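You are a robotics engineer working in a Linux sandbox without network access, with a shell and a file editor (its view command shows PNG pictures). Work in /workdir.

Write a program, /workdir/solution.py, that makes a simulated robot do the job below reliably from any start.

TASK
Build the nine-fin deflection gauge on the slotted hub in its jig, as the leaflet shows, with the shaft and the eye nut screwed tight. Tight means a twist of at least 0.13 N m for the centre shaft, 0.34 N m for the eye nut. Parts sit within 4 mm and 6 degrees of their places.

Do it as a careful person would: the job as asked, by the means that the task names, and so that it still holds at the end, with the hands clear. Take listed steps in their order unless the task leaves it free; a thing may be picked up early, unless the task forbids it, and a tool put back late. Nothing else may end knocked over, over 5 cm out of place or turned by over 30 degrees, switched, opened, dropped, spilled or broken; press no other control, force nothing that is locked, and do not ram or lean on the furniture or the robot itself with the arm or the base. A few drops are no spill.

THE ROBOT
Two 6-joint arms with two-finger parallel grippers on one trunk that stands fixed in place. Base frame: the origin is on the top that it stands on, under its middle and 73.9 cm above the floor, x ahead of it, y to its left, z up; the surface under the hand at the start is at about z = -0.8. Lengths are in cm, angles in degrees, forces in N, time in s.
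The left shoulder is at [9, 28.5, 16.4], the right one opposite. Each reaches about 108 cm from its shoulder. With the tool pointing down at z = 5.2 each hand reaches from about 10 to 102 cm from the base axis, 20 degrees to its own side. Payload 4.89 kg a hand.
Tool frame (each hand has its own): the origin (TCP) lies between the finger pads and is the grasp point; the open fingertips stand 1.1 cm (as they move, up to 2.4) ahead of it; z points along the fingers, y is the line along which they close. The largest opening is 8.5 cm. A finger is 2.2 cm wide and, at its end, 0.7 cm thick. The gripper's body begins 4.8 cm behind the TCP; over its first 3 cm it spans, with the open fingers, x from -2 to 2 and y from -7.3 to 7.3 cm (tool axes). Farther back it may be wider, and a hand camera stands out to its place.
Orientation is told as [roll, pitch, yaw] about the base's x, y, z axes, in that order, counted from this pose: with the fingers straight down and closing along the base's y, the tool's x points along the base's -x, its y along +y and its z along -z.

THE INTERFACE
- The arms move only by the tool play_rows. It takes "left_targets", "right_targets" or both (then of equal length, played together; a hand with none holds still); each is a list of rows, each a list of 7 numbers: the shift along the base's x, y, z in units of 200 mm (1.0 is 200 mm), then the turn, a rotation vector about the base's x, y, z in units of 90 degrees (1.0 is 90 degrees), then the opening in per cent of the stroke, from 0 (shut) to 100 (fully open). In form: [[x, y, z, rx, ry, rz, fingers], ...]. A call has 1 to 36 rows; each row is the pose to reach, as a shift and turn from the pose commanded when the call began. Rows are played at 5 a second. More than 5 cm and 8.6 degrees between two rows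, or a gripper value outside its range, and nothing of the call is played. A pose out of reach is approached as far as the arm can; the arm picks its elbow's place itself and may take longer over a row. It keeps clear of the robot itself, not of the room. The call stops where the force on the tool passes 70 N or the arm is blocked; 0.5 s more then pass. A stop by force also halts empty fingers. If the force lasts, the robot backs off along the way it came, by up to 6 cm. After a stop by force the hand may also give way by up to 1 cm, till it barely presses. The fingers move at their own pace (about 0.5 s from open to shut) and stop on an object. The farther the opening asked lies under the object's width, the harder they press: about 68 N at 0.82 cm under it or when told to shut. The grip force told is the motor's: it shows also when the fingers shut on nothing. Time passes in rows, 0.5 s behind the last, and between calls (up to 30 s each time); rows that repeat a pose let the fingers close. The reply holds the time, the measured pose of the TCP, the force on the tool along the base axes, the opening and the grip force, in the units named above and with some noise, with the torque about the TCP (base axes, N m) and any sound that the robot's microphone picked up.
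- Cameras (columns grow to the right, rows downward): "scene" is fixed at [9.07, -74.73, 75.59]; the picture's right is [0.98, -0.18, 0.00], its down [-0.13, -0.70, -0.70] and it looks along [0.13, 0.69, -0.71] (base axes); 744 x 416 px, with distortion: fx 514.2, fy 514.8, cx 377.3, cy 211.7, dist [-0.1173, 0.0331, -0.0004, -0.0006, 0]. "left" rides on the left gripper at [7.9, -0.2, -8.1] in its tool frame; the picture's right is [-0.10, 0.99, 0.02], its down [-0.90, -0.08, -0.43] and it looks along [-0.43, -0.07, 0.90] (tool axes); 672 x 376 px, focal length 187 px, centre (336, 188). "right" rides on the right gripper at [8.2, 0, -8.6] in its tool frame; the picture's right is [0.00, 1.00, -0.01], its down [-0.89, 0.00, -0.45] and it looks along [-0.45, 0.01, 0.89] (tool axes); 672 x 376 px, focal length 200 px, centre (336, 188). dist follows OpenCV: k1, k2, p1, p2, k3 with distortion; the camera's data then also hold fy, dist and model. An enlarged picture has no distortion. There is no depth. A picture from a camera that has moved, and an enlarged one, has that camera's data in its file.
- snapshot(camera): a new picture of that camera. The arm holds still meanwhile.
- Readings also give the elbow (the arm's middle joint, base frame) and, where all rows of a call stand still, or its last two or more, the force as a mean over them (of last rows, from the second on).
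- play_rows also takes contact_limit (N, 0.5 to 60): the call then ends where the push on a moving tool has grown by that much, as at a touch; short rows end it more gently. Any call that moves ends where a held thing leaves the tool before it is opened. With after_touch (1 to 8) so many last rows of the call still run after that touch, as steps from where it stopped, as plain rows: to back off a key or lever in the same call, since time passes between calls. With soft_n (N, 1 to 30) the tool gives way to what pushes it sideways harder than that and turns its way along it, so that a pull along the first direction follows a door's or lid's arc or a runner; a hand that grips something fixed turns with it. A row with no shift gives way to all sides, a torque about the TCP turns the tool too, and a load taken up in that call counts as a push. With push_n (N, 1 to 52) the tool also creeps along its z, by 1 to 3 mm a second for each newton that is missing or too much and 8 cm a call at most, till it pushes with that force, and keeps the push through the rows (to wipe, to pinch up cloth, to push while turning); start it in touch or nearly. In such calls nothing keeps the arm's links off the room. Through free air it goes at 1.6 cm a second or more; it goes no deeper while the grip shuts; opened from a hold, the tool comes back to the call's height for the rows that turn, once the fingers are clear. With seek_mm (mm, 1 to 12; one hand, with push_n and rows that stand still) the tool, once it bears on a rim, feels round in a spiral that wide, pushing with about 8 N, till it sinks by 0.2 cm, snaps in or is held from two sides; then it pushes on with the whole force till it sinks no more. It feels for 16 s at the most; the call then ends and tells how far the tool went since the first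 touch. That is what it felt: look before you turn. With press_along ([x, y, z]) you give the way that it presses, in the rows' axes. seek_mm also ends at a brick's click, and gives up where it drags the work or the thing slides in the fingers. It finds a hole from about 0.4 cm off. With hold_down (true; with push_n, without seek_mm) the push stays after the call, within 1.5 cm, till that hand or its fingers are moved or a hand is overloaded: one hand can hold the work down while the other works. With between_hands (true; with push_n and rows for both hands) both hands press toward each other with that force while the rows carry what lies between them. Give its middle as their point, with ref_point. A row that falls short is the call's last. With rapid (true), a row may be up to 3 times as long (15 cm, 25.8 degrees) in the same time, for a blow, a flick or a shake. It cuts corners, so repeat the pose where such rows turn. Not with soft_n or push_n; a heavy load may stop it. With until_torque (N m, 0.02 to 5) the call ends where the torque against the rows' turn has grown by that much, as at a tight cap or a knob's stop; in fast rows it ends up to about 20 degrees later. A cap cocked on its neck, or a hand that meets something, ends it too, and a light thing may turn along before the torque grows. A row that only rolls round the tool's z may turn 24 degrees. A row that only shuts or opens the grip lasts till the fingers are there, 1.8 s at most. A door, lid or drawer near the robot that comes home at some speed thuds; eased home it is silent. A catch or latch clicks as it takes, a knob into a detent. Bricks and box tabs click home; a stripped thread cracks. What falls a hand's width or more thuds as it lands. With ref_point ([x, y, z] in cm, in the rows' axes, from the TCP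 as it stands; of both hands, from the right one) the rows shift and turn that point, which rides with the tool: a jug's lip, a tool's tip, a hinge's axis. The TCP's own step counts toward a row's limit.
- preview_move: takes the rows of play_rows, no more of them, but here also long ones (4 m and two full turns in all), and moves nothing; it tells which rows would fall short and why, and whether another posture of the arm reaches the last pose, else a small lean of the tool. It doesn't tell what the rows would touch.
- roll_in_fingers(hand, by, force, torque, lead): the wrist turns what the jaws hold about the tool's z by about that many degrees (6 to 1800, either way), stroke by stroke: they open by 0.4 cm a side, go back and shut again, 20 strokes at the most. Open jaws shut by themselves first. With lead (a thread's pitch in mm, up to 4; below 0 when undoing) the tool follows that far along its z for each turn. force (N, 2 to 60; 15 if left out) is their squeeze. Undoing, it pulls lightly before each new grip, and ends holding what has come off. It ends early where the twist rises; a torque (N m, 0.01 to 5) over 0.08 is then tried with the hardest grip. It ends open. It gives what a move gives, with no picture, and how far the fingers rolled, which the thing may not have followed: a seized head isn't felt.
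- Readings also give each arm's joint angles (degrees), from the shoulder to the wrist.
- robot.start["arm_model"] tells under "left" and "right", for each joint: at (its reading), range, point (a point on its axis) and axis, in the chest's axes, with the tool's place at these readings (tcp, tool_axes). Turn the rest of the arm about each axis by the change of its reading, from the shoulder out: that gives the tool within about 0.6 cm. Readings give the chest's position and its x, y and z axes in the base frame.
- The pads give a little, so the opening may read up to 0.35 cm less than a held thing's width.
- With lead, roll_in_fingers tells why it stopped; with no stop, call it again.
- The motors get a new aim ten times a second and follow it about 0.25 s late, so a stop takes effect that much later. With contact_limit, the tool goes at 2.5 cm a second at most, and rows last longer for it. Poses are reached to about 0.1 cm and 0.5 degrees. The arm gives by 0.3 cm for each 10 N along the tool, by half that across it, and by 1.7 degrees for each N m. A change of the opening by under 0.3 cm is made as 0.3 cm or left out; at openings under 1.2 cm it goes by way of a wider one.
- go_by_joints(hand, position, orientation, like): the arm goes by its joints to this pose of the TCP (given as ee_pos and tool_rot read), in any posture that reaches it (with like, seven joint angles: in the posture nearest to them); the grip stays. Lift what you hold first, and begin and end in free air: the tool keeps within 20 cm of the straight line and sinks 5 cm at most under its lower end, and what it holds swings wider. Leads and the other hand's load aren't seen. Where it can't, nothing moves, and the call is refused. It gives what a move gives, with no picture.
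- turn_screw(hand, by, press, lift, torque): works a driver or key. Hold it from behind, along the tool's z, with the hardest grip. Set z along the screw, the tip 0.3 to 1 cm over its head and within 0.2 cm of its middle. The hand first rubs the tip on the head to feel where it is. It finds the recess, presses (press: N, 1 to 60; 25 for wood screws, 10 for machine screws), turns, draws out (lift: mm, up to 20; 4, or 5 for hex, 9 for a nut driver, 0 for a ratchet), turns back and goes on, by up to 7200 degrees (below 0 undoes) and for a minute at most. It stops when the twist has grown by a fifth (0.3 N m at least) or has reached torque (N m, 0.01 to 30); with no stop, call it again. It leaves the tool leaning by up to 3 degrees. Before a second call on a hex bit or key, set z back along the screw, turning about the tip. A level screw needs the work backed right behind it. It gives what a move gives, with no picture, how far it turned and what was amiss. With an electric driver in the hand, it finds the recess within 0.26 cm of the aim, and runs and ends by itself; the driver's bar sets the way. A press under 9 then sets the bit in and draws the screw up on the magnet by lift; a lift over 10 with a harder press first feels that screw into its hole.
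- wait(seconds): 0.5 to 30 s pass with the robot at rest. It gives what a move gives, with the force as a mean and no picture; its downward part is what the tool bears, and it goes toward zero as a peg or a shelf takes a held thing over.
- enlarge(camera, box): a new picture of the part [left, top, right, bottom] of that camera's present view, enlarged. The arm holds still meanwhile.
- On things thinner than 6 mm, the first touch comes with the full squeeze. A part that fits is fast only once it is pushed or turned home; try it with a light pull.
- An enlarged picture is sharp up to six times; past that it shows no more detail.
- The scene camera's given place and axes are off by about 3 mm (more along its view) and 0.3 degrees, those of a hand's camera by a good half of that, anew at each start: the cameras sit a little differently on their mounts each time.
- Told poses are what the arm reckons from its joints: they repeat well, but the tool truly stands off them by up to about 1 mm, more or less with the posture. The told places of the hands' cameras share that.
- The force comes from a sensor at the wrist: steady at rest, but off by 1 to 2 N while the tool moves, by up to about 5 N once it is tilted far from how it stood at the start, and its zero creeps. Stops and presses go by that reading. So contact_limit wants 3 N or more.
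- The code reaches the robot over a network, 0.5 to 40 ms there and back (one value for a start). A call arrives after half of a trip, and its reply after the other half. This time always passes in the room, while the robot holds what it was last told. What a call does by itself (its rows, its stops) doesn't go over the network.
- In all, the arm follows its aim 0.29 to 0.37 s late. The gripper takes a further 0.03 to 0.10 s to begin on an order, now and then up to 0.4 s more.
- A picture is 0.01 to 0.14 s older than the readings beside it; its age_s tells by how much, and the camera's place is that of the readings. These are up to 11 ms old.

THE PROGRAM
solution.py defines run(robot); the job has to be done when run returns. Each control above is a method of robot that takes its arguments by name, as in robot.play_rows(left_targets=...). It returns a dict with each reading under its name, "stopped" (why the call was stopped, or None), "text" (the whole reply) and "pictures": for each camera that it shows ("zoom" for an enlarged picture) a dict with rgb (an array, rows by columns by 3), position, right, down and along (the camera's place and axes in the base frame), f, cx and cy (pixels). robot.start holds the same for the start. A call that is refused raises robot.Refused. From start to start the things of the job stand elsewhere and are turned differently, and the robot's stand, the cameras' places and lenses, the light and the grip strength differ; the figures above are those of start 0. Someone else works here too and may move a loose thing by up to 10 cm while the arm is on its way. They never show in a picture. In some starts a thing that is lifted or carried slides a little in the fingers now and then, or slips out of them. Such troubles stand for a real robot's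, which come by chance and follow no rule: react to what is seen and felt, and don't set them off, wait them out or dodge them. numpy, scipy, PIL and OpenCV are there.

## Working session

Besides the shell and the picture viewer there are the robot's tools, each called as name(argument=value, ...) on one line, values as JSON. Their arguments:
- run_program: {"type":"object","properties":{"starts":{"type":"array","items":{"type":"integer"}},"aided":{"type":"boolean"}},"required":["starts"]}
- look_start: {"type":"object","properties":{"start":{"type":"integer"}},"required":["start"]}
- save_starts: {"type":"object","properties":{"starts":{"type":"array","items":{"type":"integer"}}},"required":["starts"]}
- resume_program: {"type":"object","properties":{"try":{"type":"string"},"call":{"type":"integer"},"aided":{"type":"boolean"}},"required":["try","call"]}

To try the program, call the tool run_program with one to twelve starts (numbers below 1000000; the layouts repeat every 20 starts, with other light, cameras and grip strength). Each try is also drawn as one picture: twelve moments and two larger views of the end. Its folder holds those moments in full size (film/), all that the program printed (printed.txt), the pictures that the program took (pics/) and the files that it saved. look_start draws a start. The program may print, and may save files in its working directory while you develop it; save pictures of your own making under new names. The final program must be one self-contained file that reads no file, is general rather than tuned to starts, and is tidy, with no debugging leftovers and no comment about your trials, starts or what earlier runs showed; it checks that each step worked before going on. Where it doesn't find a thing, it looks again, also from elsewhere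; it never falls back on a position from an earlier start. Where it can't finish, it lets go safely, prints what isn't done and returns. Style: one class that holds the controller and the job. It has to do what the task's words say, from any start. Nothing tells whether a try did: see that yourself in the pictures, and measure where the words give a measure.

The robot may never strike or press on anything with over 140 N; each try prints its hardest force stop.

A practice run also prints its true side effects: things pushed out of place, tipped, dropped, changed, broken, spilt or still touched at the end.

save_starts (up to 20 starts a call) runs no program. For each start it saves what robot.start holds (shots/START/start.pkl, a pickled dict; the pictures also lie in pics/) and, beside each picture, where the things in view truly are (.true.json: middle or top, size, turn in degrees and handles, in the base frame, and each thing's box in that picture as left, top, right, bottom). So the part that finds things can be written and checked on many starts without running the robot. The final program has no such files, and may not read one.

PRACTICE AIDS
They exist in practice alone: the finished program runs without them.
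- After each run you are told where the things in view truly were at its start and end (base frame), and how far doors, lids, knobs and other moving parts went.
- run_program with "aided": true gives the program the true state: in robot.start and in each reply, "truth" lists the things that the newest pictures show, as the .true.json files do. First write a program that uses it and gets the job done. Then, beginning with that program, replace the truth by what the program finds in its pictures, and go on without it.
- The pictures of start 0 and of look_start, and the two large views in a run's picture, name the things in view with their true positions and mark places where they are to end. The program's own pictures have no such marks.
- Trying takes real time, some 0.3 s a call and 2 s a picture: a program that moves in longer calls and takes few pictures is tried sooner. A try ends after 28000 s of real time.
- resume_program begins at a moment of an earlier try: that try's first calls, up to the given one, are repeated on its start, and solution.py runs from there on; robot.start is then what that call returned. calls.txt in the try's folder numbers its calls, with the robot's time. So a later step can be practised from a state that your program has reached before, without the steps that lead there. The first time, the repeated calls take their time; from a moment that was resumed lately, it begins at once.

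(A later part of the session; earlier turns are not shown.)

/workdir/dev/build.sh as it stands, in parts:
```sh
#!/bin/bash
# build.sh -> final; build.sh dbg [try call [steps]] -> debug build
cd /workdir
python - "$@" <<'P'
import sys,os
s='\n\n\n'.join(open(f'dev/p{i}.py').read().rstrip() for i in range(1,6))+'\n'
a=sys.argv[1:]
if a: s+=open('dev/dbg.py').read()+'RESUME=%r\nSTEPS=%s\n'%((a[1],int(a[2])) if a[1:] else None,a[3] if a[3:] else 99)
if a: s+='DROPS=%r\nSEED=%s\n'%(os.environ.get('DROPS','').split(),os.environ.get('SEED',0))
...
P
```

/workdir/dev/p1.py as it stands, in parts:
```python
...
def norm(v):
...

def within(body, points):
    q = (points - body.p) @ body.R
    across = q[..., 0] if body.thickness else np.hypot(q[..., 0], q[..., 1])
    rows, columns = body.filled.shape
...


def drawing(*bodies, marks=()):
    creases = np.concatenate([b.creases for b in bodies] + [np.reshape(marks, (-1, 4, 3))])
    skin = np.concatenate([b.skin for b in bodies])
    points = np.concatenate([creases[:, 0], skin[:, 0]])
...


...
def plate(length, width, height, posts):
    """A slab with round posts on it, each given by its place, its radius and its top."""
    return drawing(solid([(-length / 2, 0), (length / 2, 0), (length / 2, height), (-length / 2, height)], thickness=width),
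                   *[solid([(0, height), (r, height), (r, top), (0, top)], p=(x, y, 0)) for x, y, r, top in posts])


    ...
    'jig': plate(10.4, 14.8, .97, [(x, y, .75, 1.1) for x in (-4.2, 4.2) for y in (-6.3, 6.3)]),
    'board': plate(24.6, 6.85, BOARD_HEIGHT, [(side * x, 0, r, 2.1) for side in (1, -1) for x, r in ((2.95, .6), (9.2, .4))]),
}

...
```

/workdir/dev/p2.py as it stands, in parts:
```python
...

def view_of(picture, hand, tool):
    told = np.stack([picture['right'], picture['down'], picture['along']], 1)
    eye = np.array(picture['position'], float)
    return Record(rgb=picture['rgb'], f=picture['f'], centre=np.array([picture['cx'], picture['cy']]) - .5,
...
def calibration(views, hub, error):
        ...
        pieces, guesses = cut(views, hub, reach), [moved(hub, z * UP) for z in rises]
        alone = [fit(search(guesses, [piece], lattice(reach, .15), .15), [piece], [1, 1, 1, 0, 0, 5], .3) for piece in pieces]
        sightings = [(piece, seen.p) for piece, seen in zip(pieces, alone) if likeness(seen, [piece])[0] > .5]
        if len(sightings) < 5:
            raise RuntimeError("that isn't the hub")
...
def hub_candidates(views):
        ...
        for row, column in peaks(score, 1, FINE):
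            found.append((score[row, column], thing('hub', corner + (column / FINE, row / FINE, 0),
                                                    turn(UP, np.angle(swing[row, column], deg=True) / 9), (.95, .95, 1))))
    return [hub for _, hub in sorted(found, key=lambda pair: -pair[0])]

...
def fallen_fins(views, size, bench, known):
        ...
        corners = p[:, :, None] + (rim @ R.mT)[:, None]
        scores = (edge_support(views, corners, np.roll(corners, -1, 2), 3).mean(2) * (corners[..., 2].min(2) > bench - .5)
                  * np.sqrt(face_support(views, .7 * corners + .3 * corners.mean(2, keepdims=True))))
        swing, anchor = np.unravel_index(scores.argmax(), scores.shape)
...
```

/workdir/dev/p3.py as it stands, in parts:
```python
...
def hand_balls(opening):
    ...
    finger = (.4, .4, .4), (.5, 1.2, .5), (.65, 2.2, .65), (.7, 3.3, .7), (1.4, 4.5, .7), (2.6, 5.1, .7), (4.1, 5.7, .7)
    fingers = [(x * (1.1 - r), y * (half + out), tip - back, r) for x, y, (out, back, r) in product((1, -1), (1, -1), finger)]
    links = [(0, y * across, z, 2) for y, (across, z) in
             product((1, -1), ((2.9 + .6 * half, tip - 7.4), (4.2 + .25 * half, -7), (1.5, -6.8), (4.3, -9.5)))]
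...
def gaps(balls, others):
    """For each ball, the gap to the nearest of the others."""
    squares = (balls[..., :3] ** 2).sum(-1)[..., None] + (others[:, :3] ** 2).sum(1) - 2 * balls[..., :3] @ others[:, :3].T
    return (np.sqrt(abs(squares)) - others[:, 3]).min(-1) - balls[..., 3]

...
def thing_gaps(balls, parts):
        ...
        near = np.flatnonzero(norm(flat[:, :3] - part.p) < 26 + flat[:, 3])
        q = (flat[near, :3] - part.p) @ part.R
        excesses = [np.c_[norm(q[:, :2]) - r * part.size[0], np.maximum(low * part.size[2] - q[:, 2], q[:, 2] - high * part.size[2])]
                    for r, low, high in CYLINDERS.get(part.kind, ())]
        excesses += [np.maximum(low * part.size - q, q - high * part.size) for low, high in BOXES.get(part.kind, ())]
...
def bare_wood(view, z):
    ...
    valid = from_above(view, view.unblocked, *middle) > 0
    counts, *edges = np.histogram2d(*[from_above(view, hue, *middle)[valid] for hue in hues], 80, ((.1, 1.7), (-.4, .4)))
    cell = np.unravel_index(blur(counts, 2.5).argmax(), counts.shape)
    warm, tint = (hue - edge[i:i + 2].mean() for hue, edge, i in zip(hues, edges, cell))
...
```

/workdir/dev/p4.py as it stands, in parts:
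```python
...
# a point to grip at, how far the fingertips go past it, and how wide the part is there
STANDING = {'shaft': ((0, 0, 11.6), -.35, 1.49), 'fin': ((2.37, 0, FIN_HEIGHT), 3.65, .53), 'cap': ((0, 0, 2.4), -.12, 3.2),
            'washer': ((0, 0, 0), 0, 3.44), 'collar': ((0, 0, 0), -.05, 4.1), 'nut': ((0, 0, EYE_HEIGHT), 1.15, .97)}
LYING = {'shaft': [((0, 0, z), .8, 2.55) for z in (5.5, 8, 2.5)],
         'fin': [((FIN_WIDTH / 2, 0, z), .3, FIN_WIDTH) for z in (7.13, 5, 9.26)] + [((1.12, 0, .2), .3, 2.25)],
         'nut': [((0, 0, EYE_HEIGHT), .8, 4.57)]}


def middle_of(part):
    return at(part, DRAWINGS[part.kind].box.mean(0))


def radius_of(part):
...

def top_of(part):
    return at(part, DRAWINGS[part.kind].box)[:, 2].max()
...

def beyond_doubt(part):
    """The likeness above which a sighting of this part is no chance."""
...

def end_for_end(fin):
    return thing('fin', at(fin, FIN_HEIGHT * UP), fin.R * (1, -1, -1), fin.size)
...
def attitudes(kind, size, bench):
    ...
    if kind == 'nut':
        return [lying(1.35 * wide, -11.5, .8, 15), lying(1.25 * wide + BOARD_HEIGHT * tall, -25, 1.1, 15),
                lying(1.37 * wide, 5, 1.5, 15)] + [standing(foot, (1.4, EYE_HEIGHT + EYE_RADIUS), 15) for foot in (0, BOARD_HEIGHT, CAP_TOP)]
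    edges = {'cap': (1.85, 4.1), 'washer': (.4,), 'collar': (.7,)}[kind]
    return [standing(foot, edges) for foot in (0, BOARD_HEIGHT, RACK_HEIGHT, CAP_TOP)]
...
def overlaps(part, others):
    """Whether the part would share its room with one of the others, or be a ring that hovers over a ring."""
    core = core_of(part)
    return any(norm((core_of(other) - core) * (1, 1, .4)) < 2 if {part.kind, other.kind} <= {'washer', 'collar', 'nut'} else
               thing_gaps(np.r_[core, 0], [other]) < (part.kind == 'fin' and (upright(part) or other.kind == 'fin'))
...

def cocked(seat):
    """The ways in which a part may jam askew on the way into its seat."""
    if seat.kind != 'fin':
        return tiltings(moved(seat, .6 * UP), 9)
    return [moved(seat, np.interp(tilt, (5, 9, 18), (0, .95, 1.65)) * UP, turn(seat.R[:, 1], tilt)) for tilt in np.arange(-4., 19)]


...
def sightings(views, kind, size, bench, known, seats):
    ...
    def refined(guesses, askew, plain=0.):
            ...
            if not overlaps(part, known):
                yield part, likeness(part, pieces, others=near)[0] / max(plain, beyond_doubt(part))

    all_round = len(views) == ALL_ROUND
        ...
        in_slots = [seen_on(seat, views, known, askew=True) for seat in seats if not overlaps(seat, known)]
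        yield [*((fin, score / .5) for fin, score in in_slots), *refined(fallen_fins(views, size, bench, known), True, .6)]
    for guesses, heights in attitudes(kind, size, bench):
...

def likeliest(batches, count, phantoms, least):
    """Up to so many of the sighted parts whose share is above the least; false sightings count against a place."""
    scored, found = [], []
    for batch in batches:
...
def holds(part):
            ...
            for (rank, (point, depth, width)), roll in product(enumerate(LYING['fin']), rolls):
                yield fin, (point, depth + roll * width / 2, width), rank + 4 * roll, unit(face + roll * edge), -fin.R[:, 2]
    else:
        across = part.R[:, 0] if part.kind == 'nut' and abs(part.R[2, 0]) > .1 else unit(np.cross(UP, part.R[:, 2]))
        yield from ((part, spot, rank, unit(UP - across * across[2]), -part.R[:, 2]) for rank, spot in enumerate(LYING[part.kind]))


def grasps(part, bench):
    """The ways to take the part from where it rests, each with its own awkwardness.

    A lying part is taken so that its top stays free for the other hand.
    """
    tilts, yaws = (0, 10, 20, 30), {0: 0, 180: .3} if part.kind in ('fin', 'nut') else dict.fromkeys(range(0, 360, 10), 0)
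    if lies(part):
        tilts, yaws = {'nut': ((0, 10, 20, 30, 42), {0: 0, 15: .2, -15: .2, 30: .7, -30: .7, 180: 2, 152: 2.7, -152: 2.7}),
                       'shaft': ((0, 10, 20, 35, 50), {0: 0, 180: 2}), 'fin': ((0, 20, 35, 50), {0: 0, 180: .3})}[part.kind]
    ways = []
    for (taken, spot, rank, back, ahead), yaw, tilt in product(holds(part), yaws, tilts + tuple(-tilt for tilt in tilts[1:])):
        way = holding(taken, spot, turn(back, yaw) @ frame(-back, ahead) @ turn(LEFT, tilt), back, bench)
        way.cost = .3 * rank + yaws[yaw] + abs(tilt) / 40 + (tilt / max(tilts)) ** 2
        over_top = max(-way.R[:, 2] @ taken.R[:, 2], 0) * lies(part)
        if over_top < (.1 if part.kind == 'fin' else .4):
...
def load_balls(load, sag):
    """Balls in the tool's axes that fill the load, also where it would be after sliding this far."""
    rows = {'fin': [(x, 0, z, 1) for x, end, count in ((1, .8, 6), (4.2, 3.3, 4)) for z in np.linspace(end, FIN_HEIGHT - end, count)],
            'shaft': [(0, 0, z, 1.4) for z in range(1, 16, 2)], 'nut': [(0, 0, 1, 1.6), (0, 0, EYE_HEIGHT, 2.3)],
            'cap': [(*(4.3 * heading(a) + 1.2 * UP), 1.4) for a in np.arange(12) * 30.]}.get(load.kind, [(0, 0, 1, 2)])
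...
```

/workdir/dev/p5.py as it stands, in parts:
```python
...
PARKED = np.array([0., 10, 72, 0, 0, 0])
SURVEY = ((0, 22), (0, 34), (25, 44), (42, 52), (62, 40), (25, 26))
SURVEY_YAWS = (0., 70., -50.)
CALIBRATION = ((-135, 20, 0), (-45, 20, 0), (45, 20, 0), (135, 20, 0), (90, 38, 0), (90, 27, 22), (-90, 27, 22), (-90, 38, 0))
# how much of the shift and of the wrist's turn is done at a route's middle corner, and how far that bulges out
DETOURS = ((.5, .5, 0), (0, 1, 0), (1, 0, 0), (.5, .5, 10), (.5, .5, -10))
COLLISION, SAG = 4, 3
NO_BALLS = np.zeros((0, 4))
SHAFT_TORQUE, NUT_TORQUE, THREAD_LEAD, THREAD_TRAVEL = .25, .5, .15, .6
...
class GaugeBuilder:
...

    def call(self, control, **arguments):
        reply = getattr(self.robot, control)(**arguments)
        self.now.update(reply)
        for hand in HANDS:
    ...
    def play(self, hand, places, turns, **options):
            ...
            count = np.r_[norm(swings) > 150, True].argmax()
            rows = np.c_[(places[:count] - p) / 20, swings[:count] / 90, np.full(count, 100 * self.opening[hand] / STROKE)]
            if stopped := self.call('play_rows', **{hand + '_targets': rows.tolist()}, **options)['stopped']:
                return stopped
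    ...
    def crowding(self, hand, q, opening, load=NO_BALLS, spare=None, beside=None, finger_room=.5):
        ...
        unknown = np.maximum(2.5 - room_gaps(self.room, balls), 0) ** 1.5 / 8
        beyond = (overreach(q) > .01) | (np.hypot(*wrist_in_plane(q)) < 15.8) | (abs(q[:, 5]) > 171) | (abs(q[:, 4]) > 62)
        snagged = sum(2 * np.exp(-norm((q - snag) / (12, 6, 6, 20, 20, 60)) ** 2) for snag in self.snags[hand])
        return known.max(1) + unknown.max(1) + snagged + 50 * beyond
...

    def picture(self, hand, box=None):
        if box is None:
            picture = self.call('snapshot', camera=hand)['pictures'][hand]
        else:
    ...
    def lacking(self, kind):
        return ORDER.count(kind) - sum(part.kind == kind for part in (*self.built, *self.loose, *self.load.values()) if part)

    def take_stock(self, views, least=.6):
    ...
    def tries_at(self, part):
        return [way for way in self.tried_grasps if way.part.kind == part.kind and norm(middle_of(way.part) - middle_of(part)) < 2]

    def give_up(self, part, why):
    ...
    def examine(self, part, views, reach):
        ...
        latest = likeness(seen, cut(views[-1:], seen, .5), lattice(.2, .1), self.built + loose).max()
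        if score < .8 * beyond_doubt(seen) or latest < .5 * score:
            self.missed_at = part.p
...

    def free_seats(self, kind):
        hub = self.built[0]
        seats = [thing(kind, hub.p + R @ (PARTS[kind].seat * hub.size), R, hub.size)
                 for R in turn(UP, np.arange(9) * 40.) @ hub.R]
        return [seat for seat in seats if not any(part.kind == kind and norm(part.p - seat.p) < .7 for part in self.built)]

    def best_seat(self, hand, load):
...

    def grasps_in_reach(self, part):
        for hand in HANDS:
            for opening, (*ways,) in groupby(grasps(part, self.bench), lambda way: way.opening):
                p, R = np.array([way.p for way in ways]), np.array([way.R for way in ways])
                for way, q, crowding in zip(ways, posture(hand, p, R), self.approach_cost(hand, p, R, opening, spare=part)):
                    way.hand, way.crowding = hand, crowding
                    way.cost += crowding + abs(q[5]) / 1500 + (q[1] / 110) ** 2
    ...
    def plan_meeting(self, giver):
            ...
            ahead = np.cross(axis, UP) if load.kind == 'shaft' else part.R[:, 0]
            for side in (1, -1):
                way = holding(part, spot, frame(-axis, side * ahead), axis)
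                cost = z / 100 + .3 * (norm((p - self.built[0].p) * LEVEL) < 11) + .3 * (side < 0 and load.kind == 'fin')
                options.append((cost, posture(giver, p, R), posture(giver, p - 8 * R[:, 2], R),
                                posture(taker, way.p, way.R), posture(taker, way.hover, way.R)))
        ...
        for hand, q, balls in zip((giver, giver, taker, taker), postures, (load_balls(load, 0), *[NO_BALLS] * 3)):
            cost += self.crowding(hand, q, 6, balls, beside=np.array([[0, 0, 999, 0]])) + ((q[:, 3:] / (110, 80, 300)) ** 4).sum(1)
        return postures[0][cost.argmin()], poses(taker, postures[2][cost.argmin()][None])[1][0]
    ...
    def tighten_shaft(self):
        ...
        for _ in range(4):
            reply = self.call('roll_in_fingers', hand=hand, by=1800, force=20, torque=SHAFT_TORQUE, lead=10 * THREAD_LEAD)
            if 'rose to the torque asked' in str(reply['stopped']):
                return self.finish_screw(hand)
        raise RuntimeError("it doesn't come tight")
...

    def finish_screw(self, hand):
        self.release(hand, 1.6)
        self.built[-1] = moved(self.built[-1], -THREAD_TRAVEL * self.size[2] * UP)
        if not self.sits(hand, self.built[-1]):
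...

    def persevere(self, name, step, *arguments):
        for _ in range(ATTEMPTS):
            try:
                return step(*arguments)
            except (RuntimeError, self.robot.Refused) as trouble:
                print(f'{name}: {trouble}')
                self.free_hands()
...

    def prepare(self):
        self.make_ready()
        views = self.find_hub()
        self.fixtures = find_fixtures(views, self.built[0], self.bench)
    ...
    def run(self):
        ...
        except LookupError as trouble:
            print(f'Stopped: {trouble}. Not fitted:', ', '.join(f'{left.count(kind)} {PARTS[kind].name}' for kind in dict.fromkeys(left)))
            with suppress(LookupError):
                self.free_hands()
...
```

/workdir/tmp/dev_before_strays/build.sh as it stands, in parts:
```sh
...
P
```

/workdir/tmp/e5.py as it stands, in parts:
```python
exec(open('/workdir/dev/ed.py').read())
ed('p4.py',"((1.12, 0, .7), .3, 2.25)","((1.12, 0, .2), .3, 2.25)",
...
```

View /workdir/tmp/a.png

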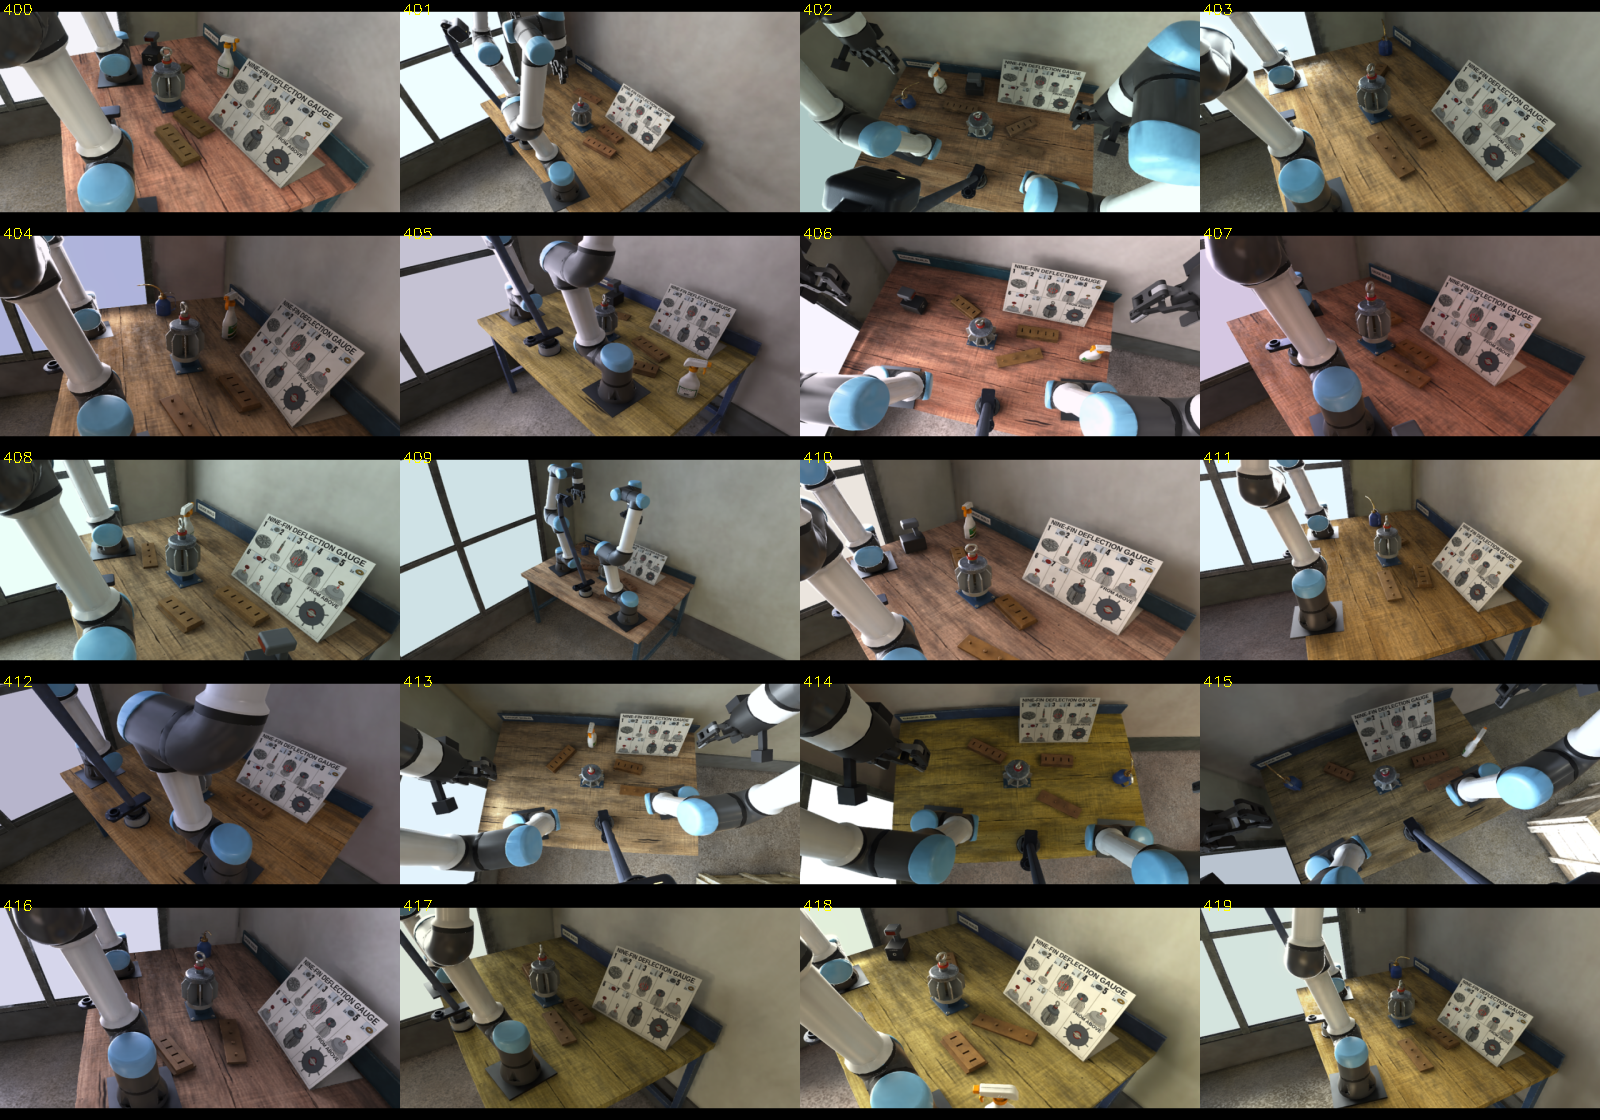

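```bash
cd /workdir && cp -r dev tmp/dev_031 && dev/build.sh && awk 'length>120 {print FILENAME":"FNR": "length}' dev/p?.py | tr '\n' ' '; echo; python - <<'P'
import ast,re,collections
s=open('solution.py').read(); t=ast.parse(s)
names=collections.Counter(re.findall(r'[A-Za-z_]\w*',s))
for n in ast.walk(t):
    if isinstance(n,(ast.FunctionDef,)) and names[n.name]<2: print('unused def',n.name)
    if isinstance(n,ast.Name) and isinstance(n.ctx,ast.Store) and names[n.id]<2: print('unused name',n.id)
    if isinstance(n,ast.alias) and names[(n.asname or n.name)]<2: print('unused import',n.name)
    if isinstance(n,ast.FunctionDef):
        loads={m.id for m in ast.walk(n) if isinstance(m,ast.Name) and isinstance(m.ctx,ast.Load)}
        for a in n.args.args:
            if a.arg not in loads and a.arg!='self': print('unused arg',n.name,a.arg)
        for m in ast.walk(n):
            if isinstance(m,ast.Name) and isinstance(m.ctx,ast.Store) and m.id not in loads and m.id!='_': print('unused local',n.name,m.id)
print([n.name for n in ast.walk(t) if isinstance(n,ast.FunctionDef) and not ast.get_docstring(n) and n.end_lineno-n.lineno>3])
P
python -m pyflakes solution.py 2>&1 | head; python --version; python -c "import numpy; print(numpy.__version__)"; cat dev/ed.py
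```

```text
dev/p1.py:150: 124 dev/p1.py:173: 126 dev/p2.py:182: 126 dev/p2.py:280: 122 dev/p2.py:359: 122 dev/p3.py:78: 126 dev/p3.py:116: 123 dev/p3.py:144: 133 dev/p3.py:165: 121 dev/p4.py:17: 124 dev/p4.py:88: 141 dev/p4.py:110: 124 dev/p4.py:119: 131 dev/p4.py:152: 123 dev/p4.py:154: 132 dev/p4.py:243: 124 dev/p4.py:246: 131 dev/p4.py:254: 122 dev/p4.py:256: 123 dev/p4.py:257: 124 dev/p4.py:259: 126 dev/p4.py:293: 134 dev/p5.py:6: 126 dev/p5.py:70: 123 dev/p5.py:121: 122 dev/p5.py:300: 125 dev/p5.py:353: 131 dev/p5.py:378: 123 dev/p5.py:396: 124 dev/p5.py:493: 121 dev/p5.py:498: 131 dev/p5.py:680: 122 dev/p5.py:750: 138 
unused def radius_of
unused def __init__
['within', 'drawing', 'view_of', 'refined', '__init__', 'call', 'picture', 'free_seats', 'grasps_in_reach', 'finish_screw', 'persevere', 'free_hands', 'prepare', 'run']
python3.13: No module named pyflakes
Python 3.13.15
2.3.5
def ed(f,*pairs):
    f='/workdir/dev/'+f; s=open(f).read()
    for a,b in zip(pairs[::2],pairs[1::2]):
        if isinstance(a,tuple):
            assert s.count(a[0])==1,(a,s.count(a[0])); i=s.index(a[0]); j=s.index(a[1],i+1) if a[1] else len(s); s=s[:i]+b+s[j:]
        else:
            assert s.count(a)==1,(a,s.count(a)); s=s.replace(a,b)
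    open(f,'w').write(s)
```

```bash
cd /workdir && python - <<'P'
exec(open('/workdir/dev/ed.py').read())
ed('p1.py',
'''    return drawing(solid([(-length / 2, 0), (length / 2, 0), (length / 2, height), (-length / 2, height)], thickness=width),
''','''    profile = [(-length / 2, 0), (length / 2, 0), (length / 2, height), (-length / 2, height)]
    return drawing(solid(profile, thickness=width),
''',
"""plate(24.6, 6.85, BOARD_HEIGHT, [(side""","""plate(24.6, 6.85, BOARD_HEIGHT,
                   [(side""",
'''def within(body, points):
''','''def within(body, points):
    """Which of these points lie inside the solid."""
''',
'''def drawing(*bodies, marks=()):
''','''def drawing(*bodies, marks=()):
    """A part made of these solids, with further edges marked on it, and the corners of its box."""
''')
ed('p2.py',
'''def view_of(picture, hand, tool):
''','''def view_of(picture, hand, tool):
    """A picture with its camera's place and axes, both as told and as corrected."""
''',
'''        alone = [fit(search(guesses, [piece], lattice(reach, .15), .15), [piece], [1, 1, 1, 0, 0, 5], .3) for piece in pieces]
''','''        alone = [fit(search(guesses, [piece], lattice(reach, .15), .15), [piece], [1, 1, 1, 0, 0, 5], .3)
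                 for piece in pieces]
''',
('''            found.append((score[row, column], thing('hub', corner''','''    return [hub for _'''),
'''            place, R = corner + (column / FINE, row / FINE, 0), turn(UP, np.angle(swing[row, column], deg=True) / 9)
            found.append((score[row, column], thing('hub', place, R, (.95, .95, 1))))
''',
('''        scores = (edge_support(views, corners, np.roll''','''                  * np.sqrt(face_support'''),
'''        above_bench = corners[..., 2].min(2) > bench - .5
        scores = (edge_support(views, corners, np.roll(corners, -1, 2), 3).mean(2) * above_bench
''')
ed('p3.py',
'''tip - back, r) for x, y, (out''','''tip - back, r)
               for x, y, (out''',
('''    squares = (balls[..., :3] ** 2)''','''    return (np.sqrt(abs(squares))'''),
'''    a, b = balls[..., :3], others[:, :3]
    squares = (a ** 2).sum(-1)[..., None] + (b ** 2).sum(1) - 2 * a @ b.T
''',
('''        q = (flat[near, :3] - part.p) @ part.R''','''                    for r, low, high in CYL'''),
'''        q, (wide, _, tall) = (flat[near, :3] - part.p) @ part.R, part.size
        excesses = [np.c_[norm(q[:, :2]) - r * wide, np.maximum(low * tall - q[:, 2], q[:, 2] - high * tall)]
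''',
'''    counts, *edges = np.histogram2d(*[from_above(view, hue, *middle)[valid] for hue in hues], 80, ((.1, 1.7), (-.4, .4)))
''','''    on_bench = [from_above(view, hue, *middle)[valid] for hue in hues]
    counts, *edges = np.histogram2d(*on_bench, 80, ((.1, 1.7), (-.4, .4)))
''')
ed('p4.py',
("STANDING = {'shaft'","LYING = {"),
'''STANDING = {'shaft': ((0, 0, 11.6), -.35, 1.49),
            'fin': ((2.37, 0, FIN_HEIGHT), 3.65, .53),
            'cap': ((0, 0, 2.4), -.12, 3.2),
            'washer': ((0, 0, 0), 0, 3.44),
            'collar': ((0, 0, 0), -.05, 4.1),
            'nut': ((0, 0, EYE_HEIGHT), 1.15, .97)}
''',
('def radius_of','def top_of'),'',
('''        return [lying(1.35 * wide, -11.5''',"    edges = {'cap'"),
'''        on_its_side = [lying(1.35 * wide, -11.5, .8, 15), lying(1.25 * wide + BOARD_HEIGHT * tall, -25, 1.1, 15),
                       lying(1.37 * wide, 5, 1.5, 15)]
        return on_its_side + [standing(foot, (1.4, EYE_HEIGHT + EYE_RADIUS), 15) for foot in (0, BOARD_HEIGHT, CAP_TOP)]
''',
('''    core = core_of(part)
    return any(''','''

def cocked'''),
'''    def clash(other):
        if {part.kind, other.kind} <= {'washer', 'collar', 'nut'}:
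            return norm((core_of(other) - core) * (1, 1, .4)) < 2
        room = float(part.kind == 'fin' and (upright(part) or other.kind == 'fin'))
        return thing_gaps(np.r_[core, 0], [other]) < room

    core = core_of(part)
    return any(map(clash, others))
''',
'''turn(seat.R[:, 1], tilt)) for tilt in''','''turn(seat.R[:, 1], tilt))
            for tilt in''',
('''        yield [*((fin, score / .5)''','''

def likeliest'''),
'''        fallen = refined(fallen_fins(views, size, bench, known), True, .6)
        yield [*((fin, score / .5) for fin, score in in_slots), *fallen]
    for guesses, heights in attitudes(kind, size, bench):
        places = candidates(views, guesses, heights, 6 + 2 * ORDER.count(kind))
        yield refined(places, all_round and kind in ('shaft', 'cap', 'nut'))
''',
'''                yield fin, (point, depth + roll * width / 2, width), rank + 4 * roll, unit(face + roll * edge), -fin.R[:, 2]
''','''                spot = point, depth + roll * width / 2, width
                yield fin, spot, rank + 4 * roll, unit(face + roll * edge), -fin.R[:, 2]
''',
('''        yield from ((part, spot, rank''','''

def grasps'''),
'''        for rank, spot in enumerate(LYING[part.kind]):
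            yield part, spot, rank, unit(UP - across * across[2]), -part.R[:, 2]
''',
('''    tilts, yaws = (0, 10, 20, 30), {0: 0''','''        way = holding(taken'''),
'''    if lies(part):
        tilts, yaws = LYING_APPROACHES[part.kind]
    else:
        tilts = 0, 10, 20, 30
        yaws = {0: 0, 180: .3} if part.kind in ('fin', 'nut') else dict.fromkeys(range(0, 360, 10), 0)
    ways, tilts = [], tilts + tuple(-tilt for tilt in tilts[1:])
    for (taken, spot, rank, back, ahead), yaw, tilt in product(holds(part), yaws, tilts):
''',
'''         'nut': [((0, 0, EYE_HEIGHT), .8, 4.57)]}
''','''         'nut': [((0, 0, EYE_HEIGHT), .8, 4.57)]}

# the tool's tilts, and its turns with their awkwardness
LYING_APPROACHES = {'shaft': ((0, 10, 20, 35, 50), {0: 0, 180: 2}),
                    'fin': ((0, 20, 35, 50), {0: 0, 180: .3}),
                    'nut': ((0, 10, 20, 30, 42), {0: 0, 15: .2, -15: .2, 30: .7, -30: .7, 180: 2, 152: 2.7, -152: 2.7})}
''',
'''(4.2, 3.3, 4)) for z in''','''(4.2, 3.3, 4))
                    for z in''')
ed('p5.py',
('''SURVEY = (''','''# how much of the shift'''),
'''# the arm's azimuth and stretch for each view of the bench, and the hand's turn in each round of such views
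SURVEY = ((0, 22), (0, 34), (25, 44), (42, 52), (62, 40), (25, 26))
SURVEY_YAWS = (0., 70., -50.)
# the hand's turn, distance and tilt for each view of the hub
CALIBRATION = ((-135, 20, 0), (-45, 20, 0), (45, 20, 0), (135, 20, 0),
               (90, 38, 0), (90, 27, 22), (-90, 27, 22), (-90, 38, 0))
''',
'''    def call(self, control, **arguments):
''','''    def call(self, control, **arguments):
        """Works one of the robot's controls, notes the readings and checks that no load has been lost."""
''',
'''            rows = np.c_[(places[:count] - p) / 20, swings[:count] / 90, np.full(count, 100 * self.opening[hand] / STROKE)]
''','''            fingers = np.full(count, 100 * self.opening[hand] / STROKE)
            rows = np.c_[(places[:count] - p) / 20, swings[:count] / 90, fingers]
''',
'''        beyond = (overreach(q) > .01) | (np.hypot(*wrist_in_plane(q)) < 15.8) | (abs(q[:, 5]) > 171) | (abs(q[:, 4]) > 62)
''','''        beyond = (overreach(q) > .01) | (np.hypot(*wrist_in_plane(q)) < 15.8) | (abs(q[:, 4:]) > (62, 171)).any(1)
''',
'''    def picture(self, hand, box=None):
''','''    def picture(self, hand, box=None):
        """A view from the hand's camera, enlarged if a box is given, with what the robot covers marked."""
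''',
'''        return ORDER.count(kind) - sum(part.kind == kind for part in (*self.built, *self.loose, *self.load.values()) if part)
''','''        """How many parts of this kind are neither fitted nor held nor known to rest somewhere."""
        known = [*self.built, *self.loose, *self.load.values()]
        return ORDER.count(kind) - sum(part.kind == kind for part in known if part)
''',
'''[way for way in self.tried_grasps if way.part.kind''','''[way for way in self.tried_grasps
                if way.part.kind''',
'''score < .8 * beyond_doubt(seen)''','''score < .75 * beyond_doubt(seen)''',
'''    def free_seats(self, kind):
''','''    def free_seats(self, kind):
        """The places on the gauge for a part of this kind, one for each slot's direction."""
''',
'''[seat for seat in seats if not any(part.kind == kind''','''[seat for seat in seats
                if not any(part.kind == kind''',
'''    def grasps_in_reach(self, part):
''','''    def grasps_in_reach(self, part):
        """The grasps of the part that either hand can come down to."""
''',
'''                for way, q, crowding in zip(ways, posture(hand, p, R), self.approach_cost(hand, p, R, opening, spare=part)):
''','''                crowdings = self.approach_cost(hand, p, R, opening, spare=part)
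                for way, q, crowding in zip(ways, posture(hand, p, R), crowdings):
''',
'''                cost = z / 100 + .3 * (norm((p - self.built[0].p) * LEVEL) < 11) + .3 * (side < 0 and load.kind == 'fin')
''','''                cost = z / 100 + .3 * over_gauge + .3 * (side < 0 and load.kind == 'fin')
''',
'''            for side in (1, -1):
                way = holding(part, spot, frame(-axis''','''            over_gauge = norm((p - self.built[0].p) * LEVEL) < 11
            for side in (1, -1):
                way = holding(part, spot, frame(-axis''',
'''beside=np.array([[0, 0, 999, 0]]))''','''beside=FAR_AWAY)''',
'''NO_BALLS = np.zeros((0, 4))''','''NO_BALLS, FAR_AWAY = np.zeros((0, 4)), np.array([[0, 0, 999, 0]])''',
'''    def finish_screw(self, hand):
''','''    def finish_screw(self, hand):
        """Lets go of the part that was tightened, and checks that it has gone down its thread."""
''',
'''    def persevere(self, name, step, *arguments):
''','''    def persevere(self, name, step, *arguments):
        """Does a step, freeing the hands and starting it afresh whenever it fails."""
''',
'''            except (RuntimeError, self.robot.Refused) as trouble:
                print(f'{name}''','''            except (RuntimeError, ValueError, cv2.error, self.robot.Refused) as trouble:
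                print(f'{name}''',
'''            reply = self.call('roll_in_fingers', hand=hand, by=1800, force=20, torque=SHAFT_TORQUE, lead=10 * THREAD_LEAD)
''','''            reply = self.call('roll_in_fingers', hand=hand, by=1800, force=20,
                              torque=SHAFT_TORQUE, lead=10 * THREAD_LEAD)
''',
'''    def prepare(self):
''','''    def prepare(self):
        """Finds the hub, the fixtures, the parts and whatever else stands about."""
''',
'''            print(f'Stopped: {trouble}. Not fitted:', ', '.join(f'{left.count(kind)} {PARTS[kind].name}' for kind in dict.fromkeys(left)))
''','''            undone = ', '.join(f'{left.count(kind)} {PARTS[kind].name}' for kind in dict.fromkeys(left))
            print(f'Stopped: {trouble}. Not fitted or not tight: {undone}.')
''')
P
dev/build.sh; awk 'length>120 {print FILENAME":"FNR": "length}' dev/p?.py; wc -l solution.py; export OMP_NUM_THREADS=1; timeout 500 python tmp/mock.py 100 2>&1 | tail -8 | cut -c1-200
```

```text
1892 solution.py
eye nut: it doesn't come tight
eye nut: it doesn't come tight
eye nut: it doesn't come tight
eye nut: it doesn't come tight
eye nut: it doesn't come tight
eye nut: it doesn't come tight
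Stopped: the eye nut failed 10 times. Not fitted or not tight: 1 eye nut.
100 sim 3024 1748 103 cpu 11
```

```bash
cd /workdir && python - <<'P'
import glob,re,collections
R=collections.defaultdict(list)
for f in sorted(glob.glob('runs/0[2-3]*/log.txt')):
    L=open(f).read().split('\n')
    for i,l in enumerate(L):
        m=re.search(r'measure ([0-9.-]+) (\w+) at .*?tilt ([0-9.]+)',l)
        if m:
            s=float(m[1]); k=m[2]+('L' if float(m[3])>37 else ''); rej="isn't where" in L[i+1]
            R[k,rej].append((s,f[5:8]+f[14:17]))
for k in sorted(R):
    v=sorted(R[k]); print(k,len(v),' '.join('%.2f(%s)'%x for x in (v[::-1] if k[1] else v)[:9]))
P
```

```text
('cap', False) 137 0.36(027172) 0.40(027172) 0.42(027172) 0.48(022120) 0.49(022120) 0.50(022120) 0.51(022120) 0.51(022120) 0.51(022120)
('cap', True) 5 0.40(026163) 0.39(027172) 0.33(028402) 0.31(026168) 0.28(022121)
('collar', False) 100 0.62(030170) 0.63(028404) 0.66(031414) 0.68(027172) 0.68(028407) 0.68(031414) 0.71(028408) 0.71(031415) 0.71(031417)
('collar', True) 3 0.41(031418) 0.39(028405) 0.03(026177)
('fin', False) 1091 0.32(020127) 0.32(026177) 0.32(028170) 0.33(025141) 0.33(025147) 0.34(025141) 0.34(026177) 0.35(022129) 0.35(026166)
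('fin', True) 6 0.31(022129) 0.31(020127) 0.30(026166) 0.27(022129) 0.13(020128) 0.11(028170)
('finL', False) 58 0.72(026168) 0.74(026168) 0.75(026175) 0.80(026175) 0.82(026173) 0.83(026168) 0.83(026177) 0.83(027174) 0.84(026168)
('finL', True) 12 0.48(022129) 0.48(022129) 0.46(022129) 0.46(020127) 0.42(028170) 0.41(028170) 0.41(020127) 0.39(028170) 0.34(020128)
('nutL', False) 102 0.50(031414) 0.54(026168) 0.54(026171) 0.56(027162) 0.56(031411) 0.56(031412) 0.56(031414) 0.57(026171) 0.58(026168)
('shaft', False) 156 0.47(024301) 0.48(024301) 0.52(026161) 0.52(026173) 0.53(026165) 0.54(027170) 0.54(028170) 0.55(026161) 0.55(026165)
('shaftL', False) 8 0.70(027178) 0.71(027164) 0.74(027178) 0.75(020121) 0.75(027176) 0.76(020121) 0.76(027164) 0.76(027176)
('shaftL', True) 9 0.29(020124) 0.29(020124) 0.27(020124) 0.27(020124) 0.27(020120) 0.26(020122) 0.20(020122) 0.19(020120) 0.18(020124)
('washer', False) 103 0.42(031414) 0.43(030170) 0.47(031414) 0.48(030170) 0.50(022137) 0.52(022137) 0.55(027176) 0.55(027176) 0.55(027176)
('washer', True) 11 0.44(024303) 0.44(024303) 0.40(027170) 0.38(028401) 0.38(027170) 0.38(027162) 0.38(024303) 0.37(024303) 0.37(024303)
```

```bash
cd /workdir && python - <<'P'
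import glob,re,collections,cv2,numpy as np
R=collections.defaultdict(list)
for f in sorted(glob.glob('runs/02[5-9]*/log.txt')+glob.glob('runs/03*/log.txt')):
    L=open(f).read().split('\n'); seen=set()
    for i,l in enumerate(L):
        m=re.search(r'detect (\w+) (\d) -> (\d) best left ([0-9.]+)',l)
        if m and m[1] not in seen and float(l.split()[0])<300:
            seen.add(m[1]); n=int(m[3]); s=float(L[i+n].split()[2]) if n else 0
            R[m[1]].append((s-float(m[4]),s,float(m[4]),f[5:8]+'_'+f[14:17]))
for k in R: print(k,len(R[k]),' '.join('%.2f/%.2f(%s)'%x[1:] for x in sorted(R[k])[:7]))
ims=[cv2.imread(f) for d in ('031_start414','030_start170') for f in sorted(glob.glob(f'runs/{d}/o*_m_washer.jpg'))[-1:]+sorted(glob.glob(f'runs/{d}/o*_m_nut.jpg'))[-1:]]
w=max(i.shape[1] for i in ims); ims=[np.pad(i,((0,0),(0,w-i.shape[1]),(0,0))) for i in ims]
cv2.imwrite('tmp/a.png',np.vstack([np.hstack(ims[:2]),np.hstack(ims[2:])]))
P
```

```text
cap 41 1.42/0.42(028_409) 1.48/0.44(028_407) 1.52/0.45(027_162) 1.52/0.43(027_164) 1.48/0.38(027_170) 1.58/0.48(026_160) 1.64/0.53(031_410)
collar 41 1.18/0.85(026_165) 1.25/0.87(027_176) 1.25/0.85(028_405) 1.28/0.82(031_416) 1.27/0.74(031_419) 1.38/0.81(031_410) 1.40/0.82(028_402)
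washer 41 0.85/0.71(027_170) 0.81/0.64(028_170) 1.12/0.90(026_161) 0.93/0.65(031_414) 1.16/0.86(026_175) 1.17/0.86(027_164) 1.15/0.79(026_165)
shaft 41 1.45/0.82(026_171) 1.27/0.60(027_170) 1.11/0.33(026_173) 1.31/0.52(028_400) 1.37/0.57(026_160) 1.31/0.50(026_165) 1.26/0.44(026_161)
fin 41 1.00/0.83(031_415) 1.08/0.85(026_168) 1.04/0.77(026_163) 1.11/0.73(028_403) 1.38/0.90(031_410) 1.08/0.58(026_175) 1.09/0.57(026_165)
nut 41 0.89/0.83(026_171) 0.85/0.74(026_168) 1.04/0.90(027_162) 0.92/0.60(031_411) 1.18/0.74(027_174) 0.91/0.43(031_414) 1.20/0.56(026_166)
```

View /workdir/tmp/a.png

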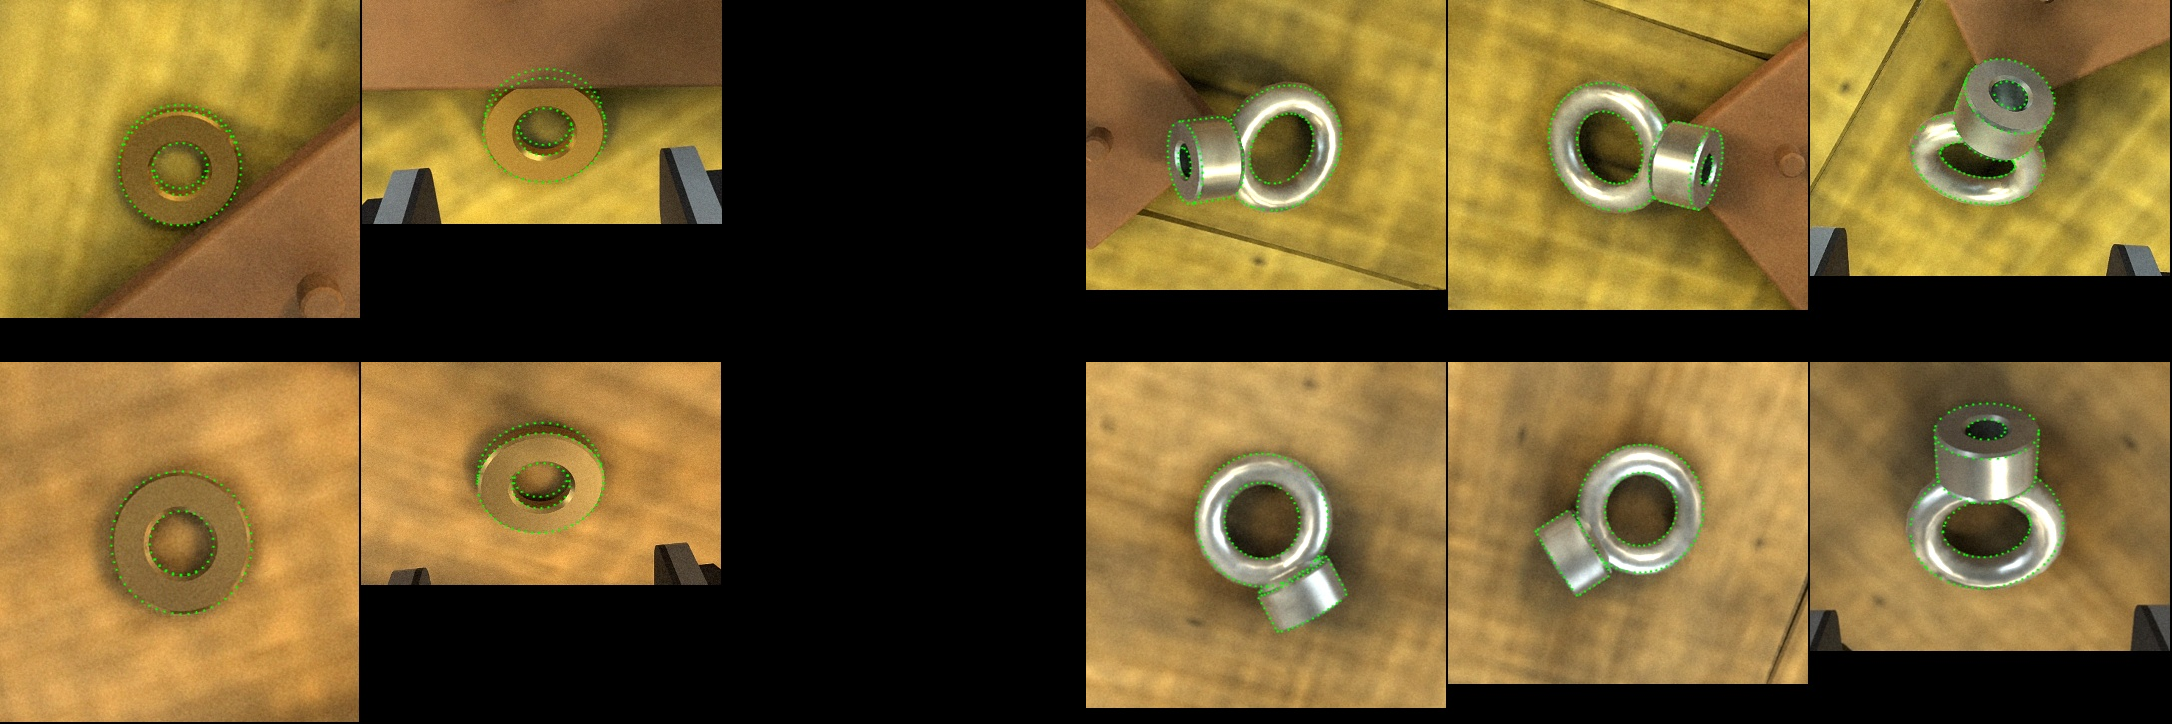

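```bash
cd /workdir && python - <<'P'
exec(open('/workdir/dev/ed.py').read())
ed('p4.py',
('def beyond_doubt','def end_for_end'),
'''def lent_likeness(part):
    """The likeness that the straight edges of other things may lend to a long part that is taken to lie."""
    return lies(part) * {'fin': .28, 'shaft': .12}.get(part.kind, 0)


''',
'''                yield part, likeness(part, pieces, others=near)[0] / max(plain, beyond_doubt(part))
''','''                beyond_doubt = max(plain, PARTS[kind].plain + lent_likeness(part))
                yield part, likeness(part, pieces, others=near)[0] / beyond_doubt
''')
ed('p5.py','score < .75 * beyond_doubt(seen)','score < .32 + .8 * lent_likeness(seen)')
P
grep -n beyond_doubt dev/p?.py dev/dbg.py; dev/build.sh dbg; export OMP_NUM_THREADS=1; timeout 500 python tmp/mock.py 101 2>&1 | tail -2 | cut -c1-200; tail -3 solution.py
```

```text
dev/p4.py:158:                beyond_doubt = max(plain, PARTS[kind].plain + lent_likeness(part))
dev/p4.py:159:                yield part, likeness(part, pieces, others=near)[0] / beyond_doubt
Stopped: the eye nut failed 10 times. Not fitted or not tight: 1 eye nut.
101 sim 3022 1742 103 cpu 9
STEPS=99
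DROPS=[]
SEED=0
```

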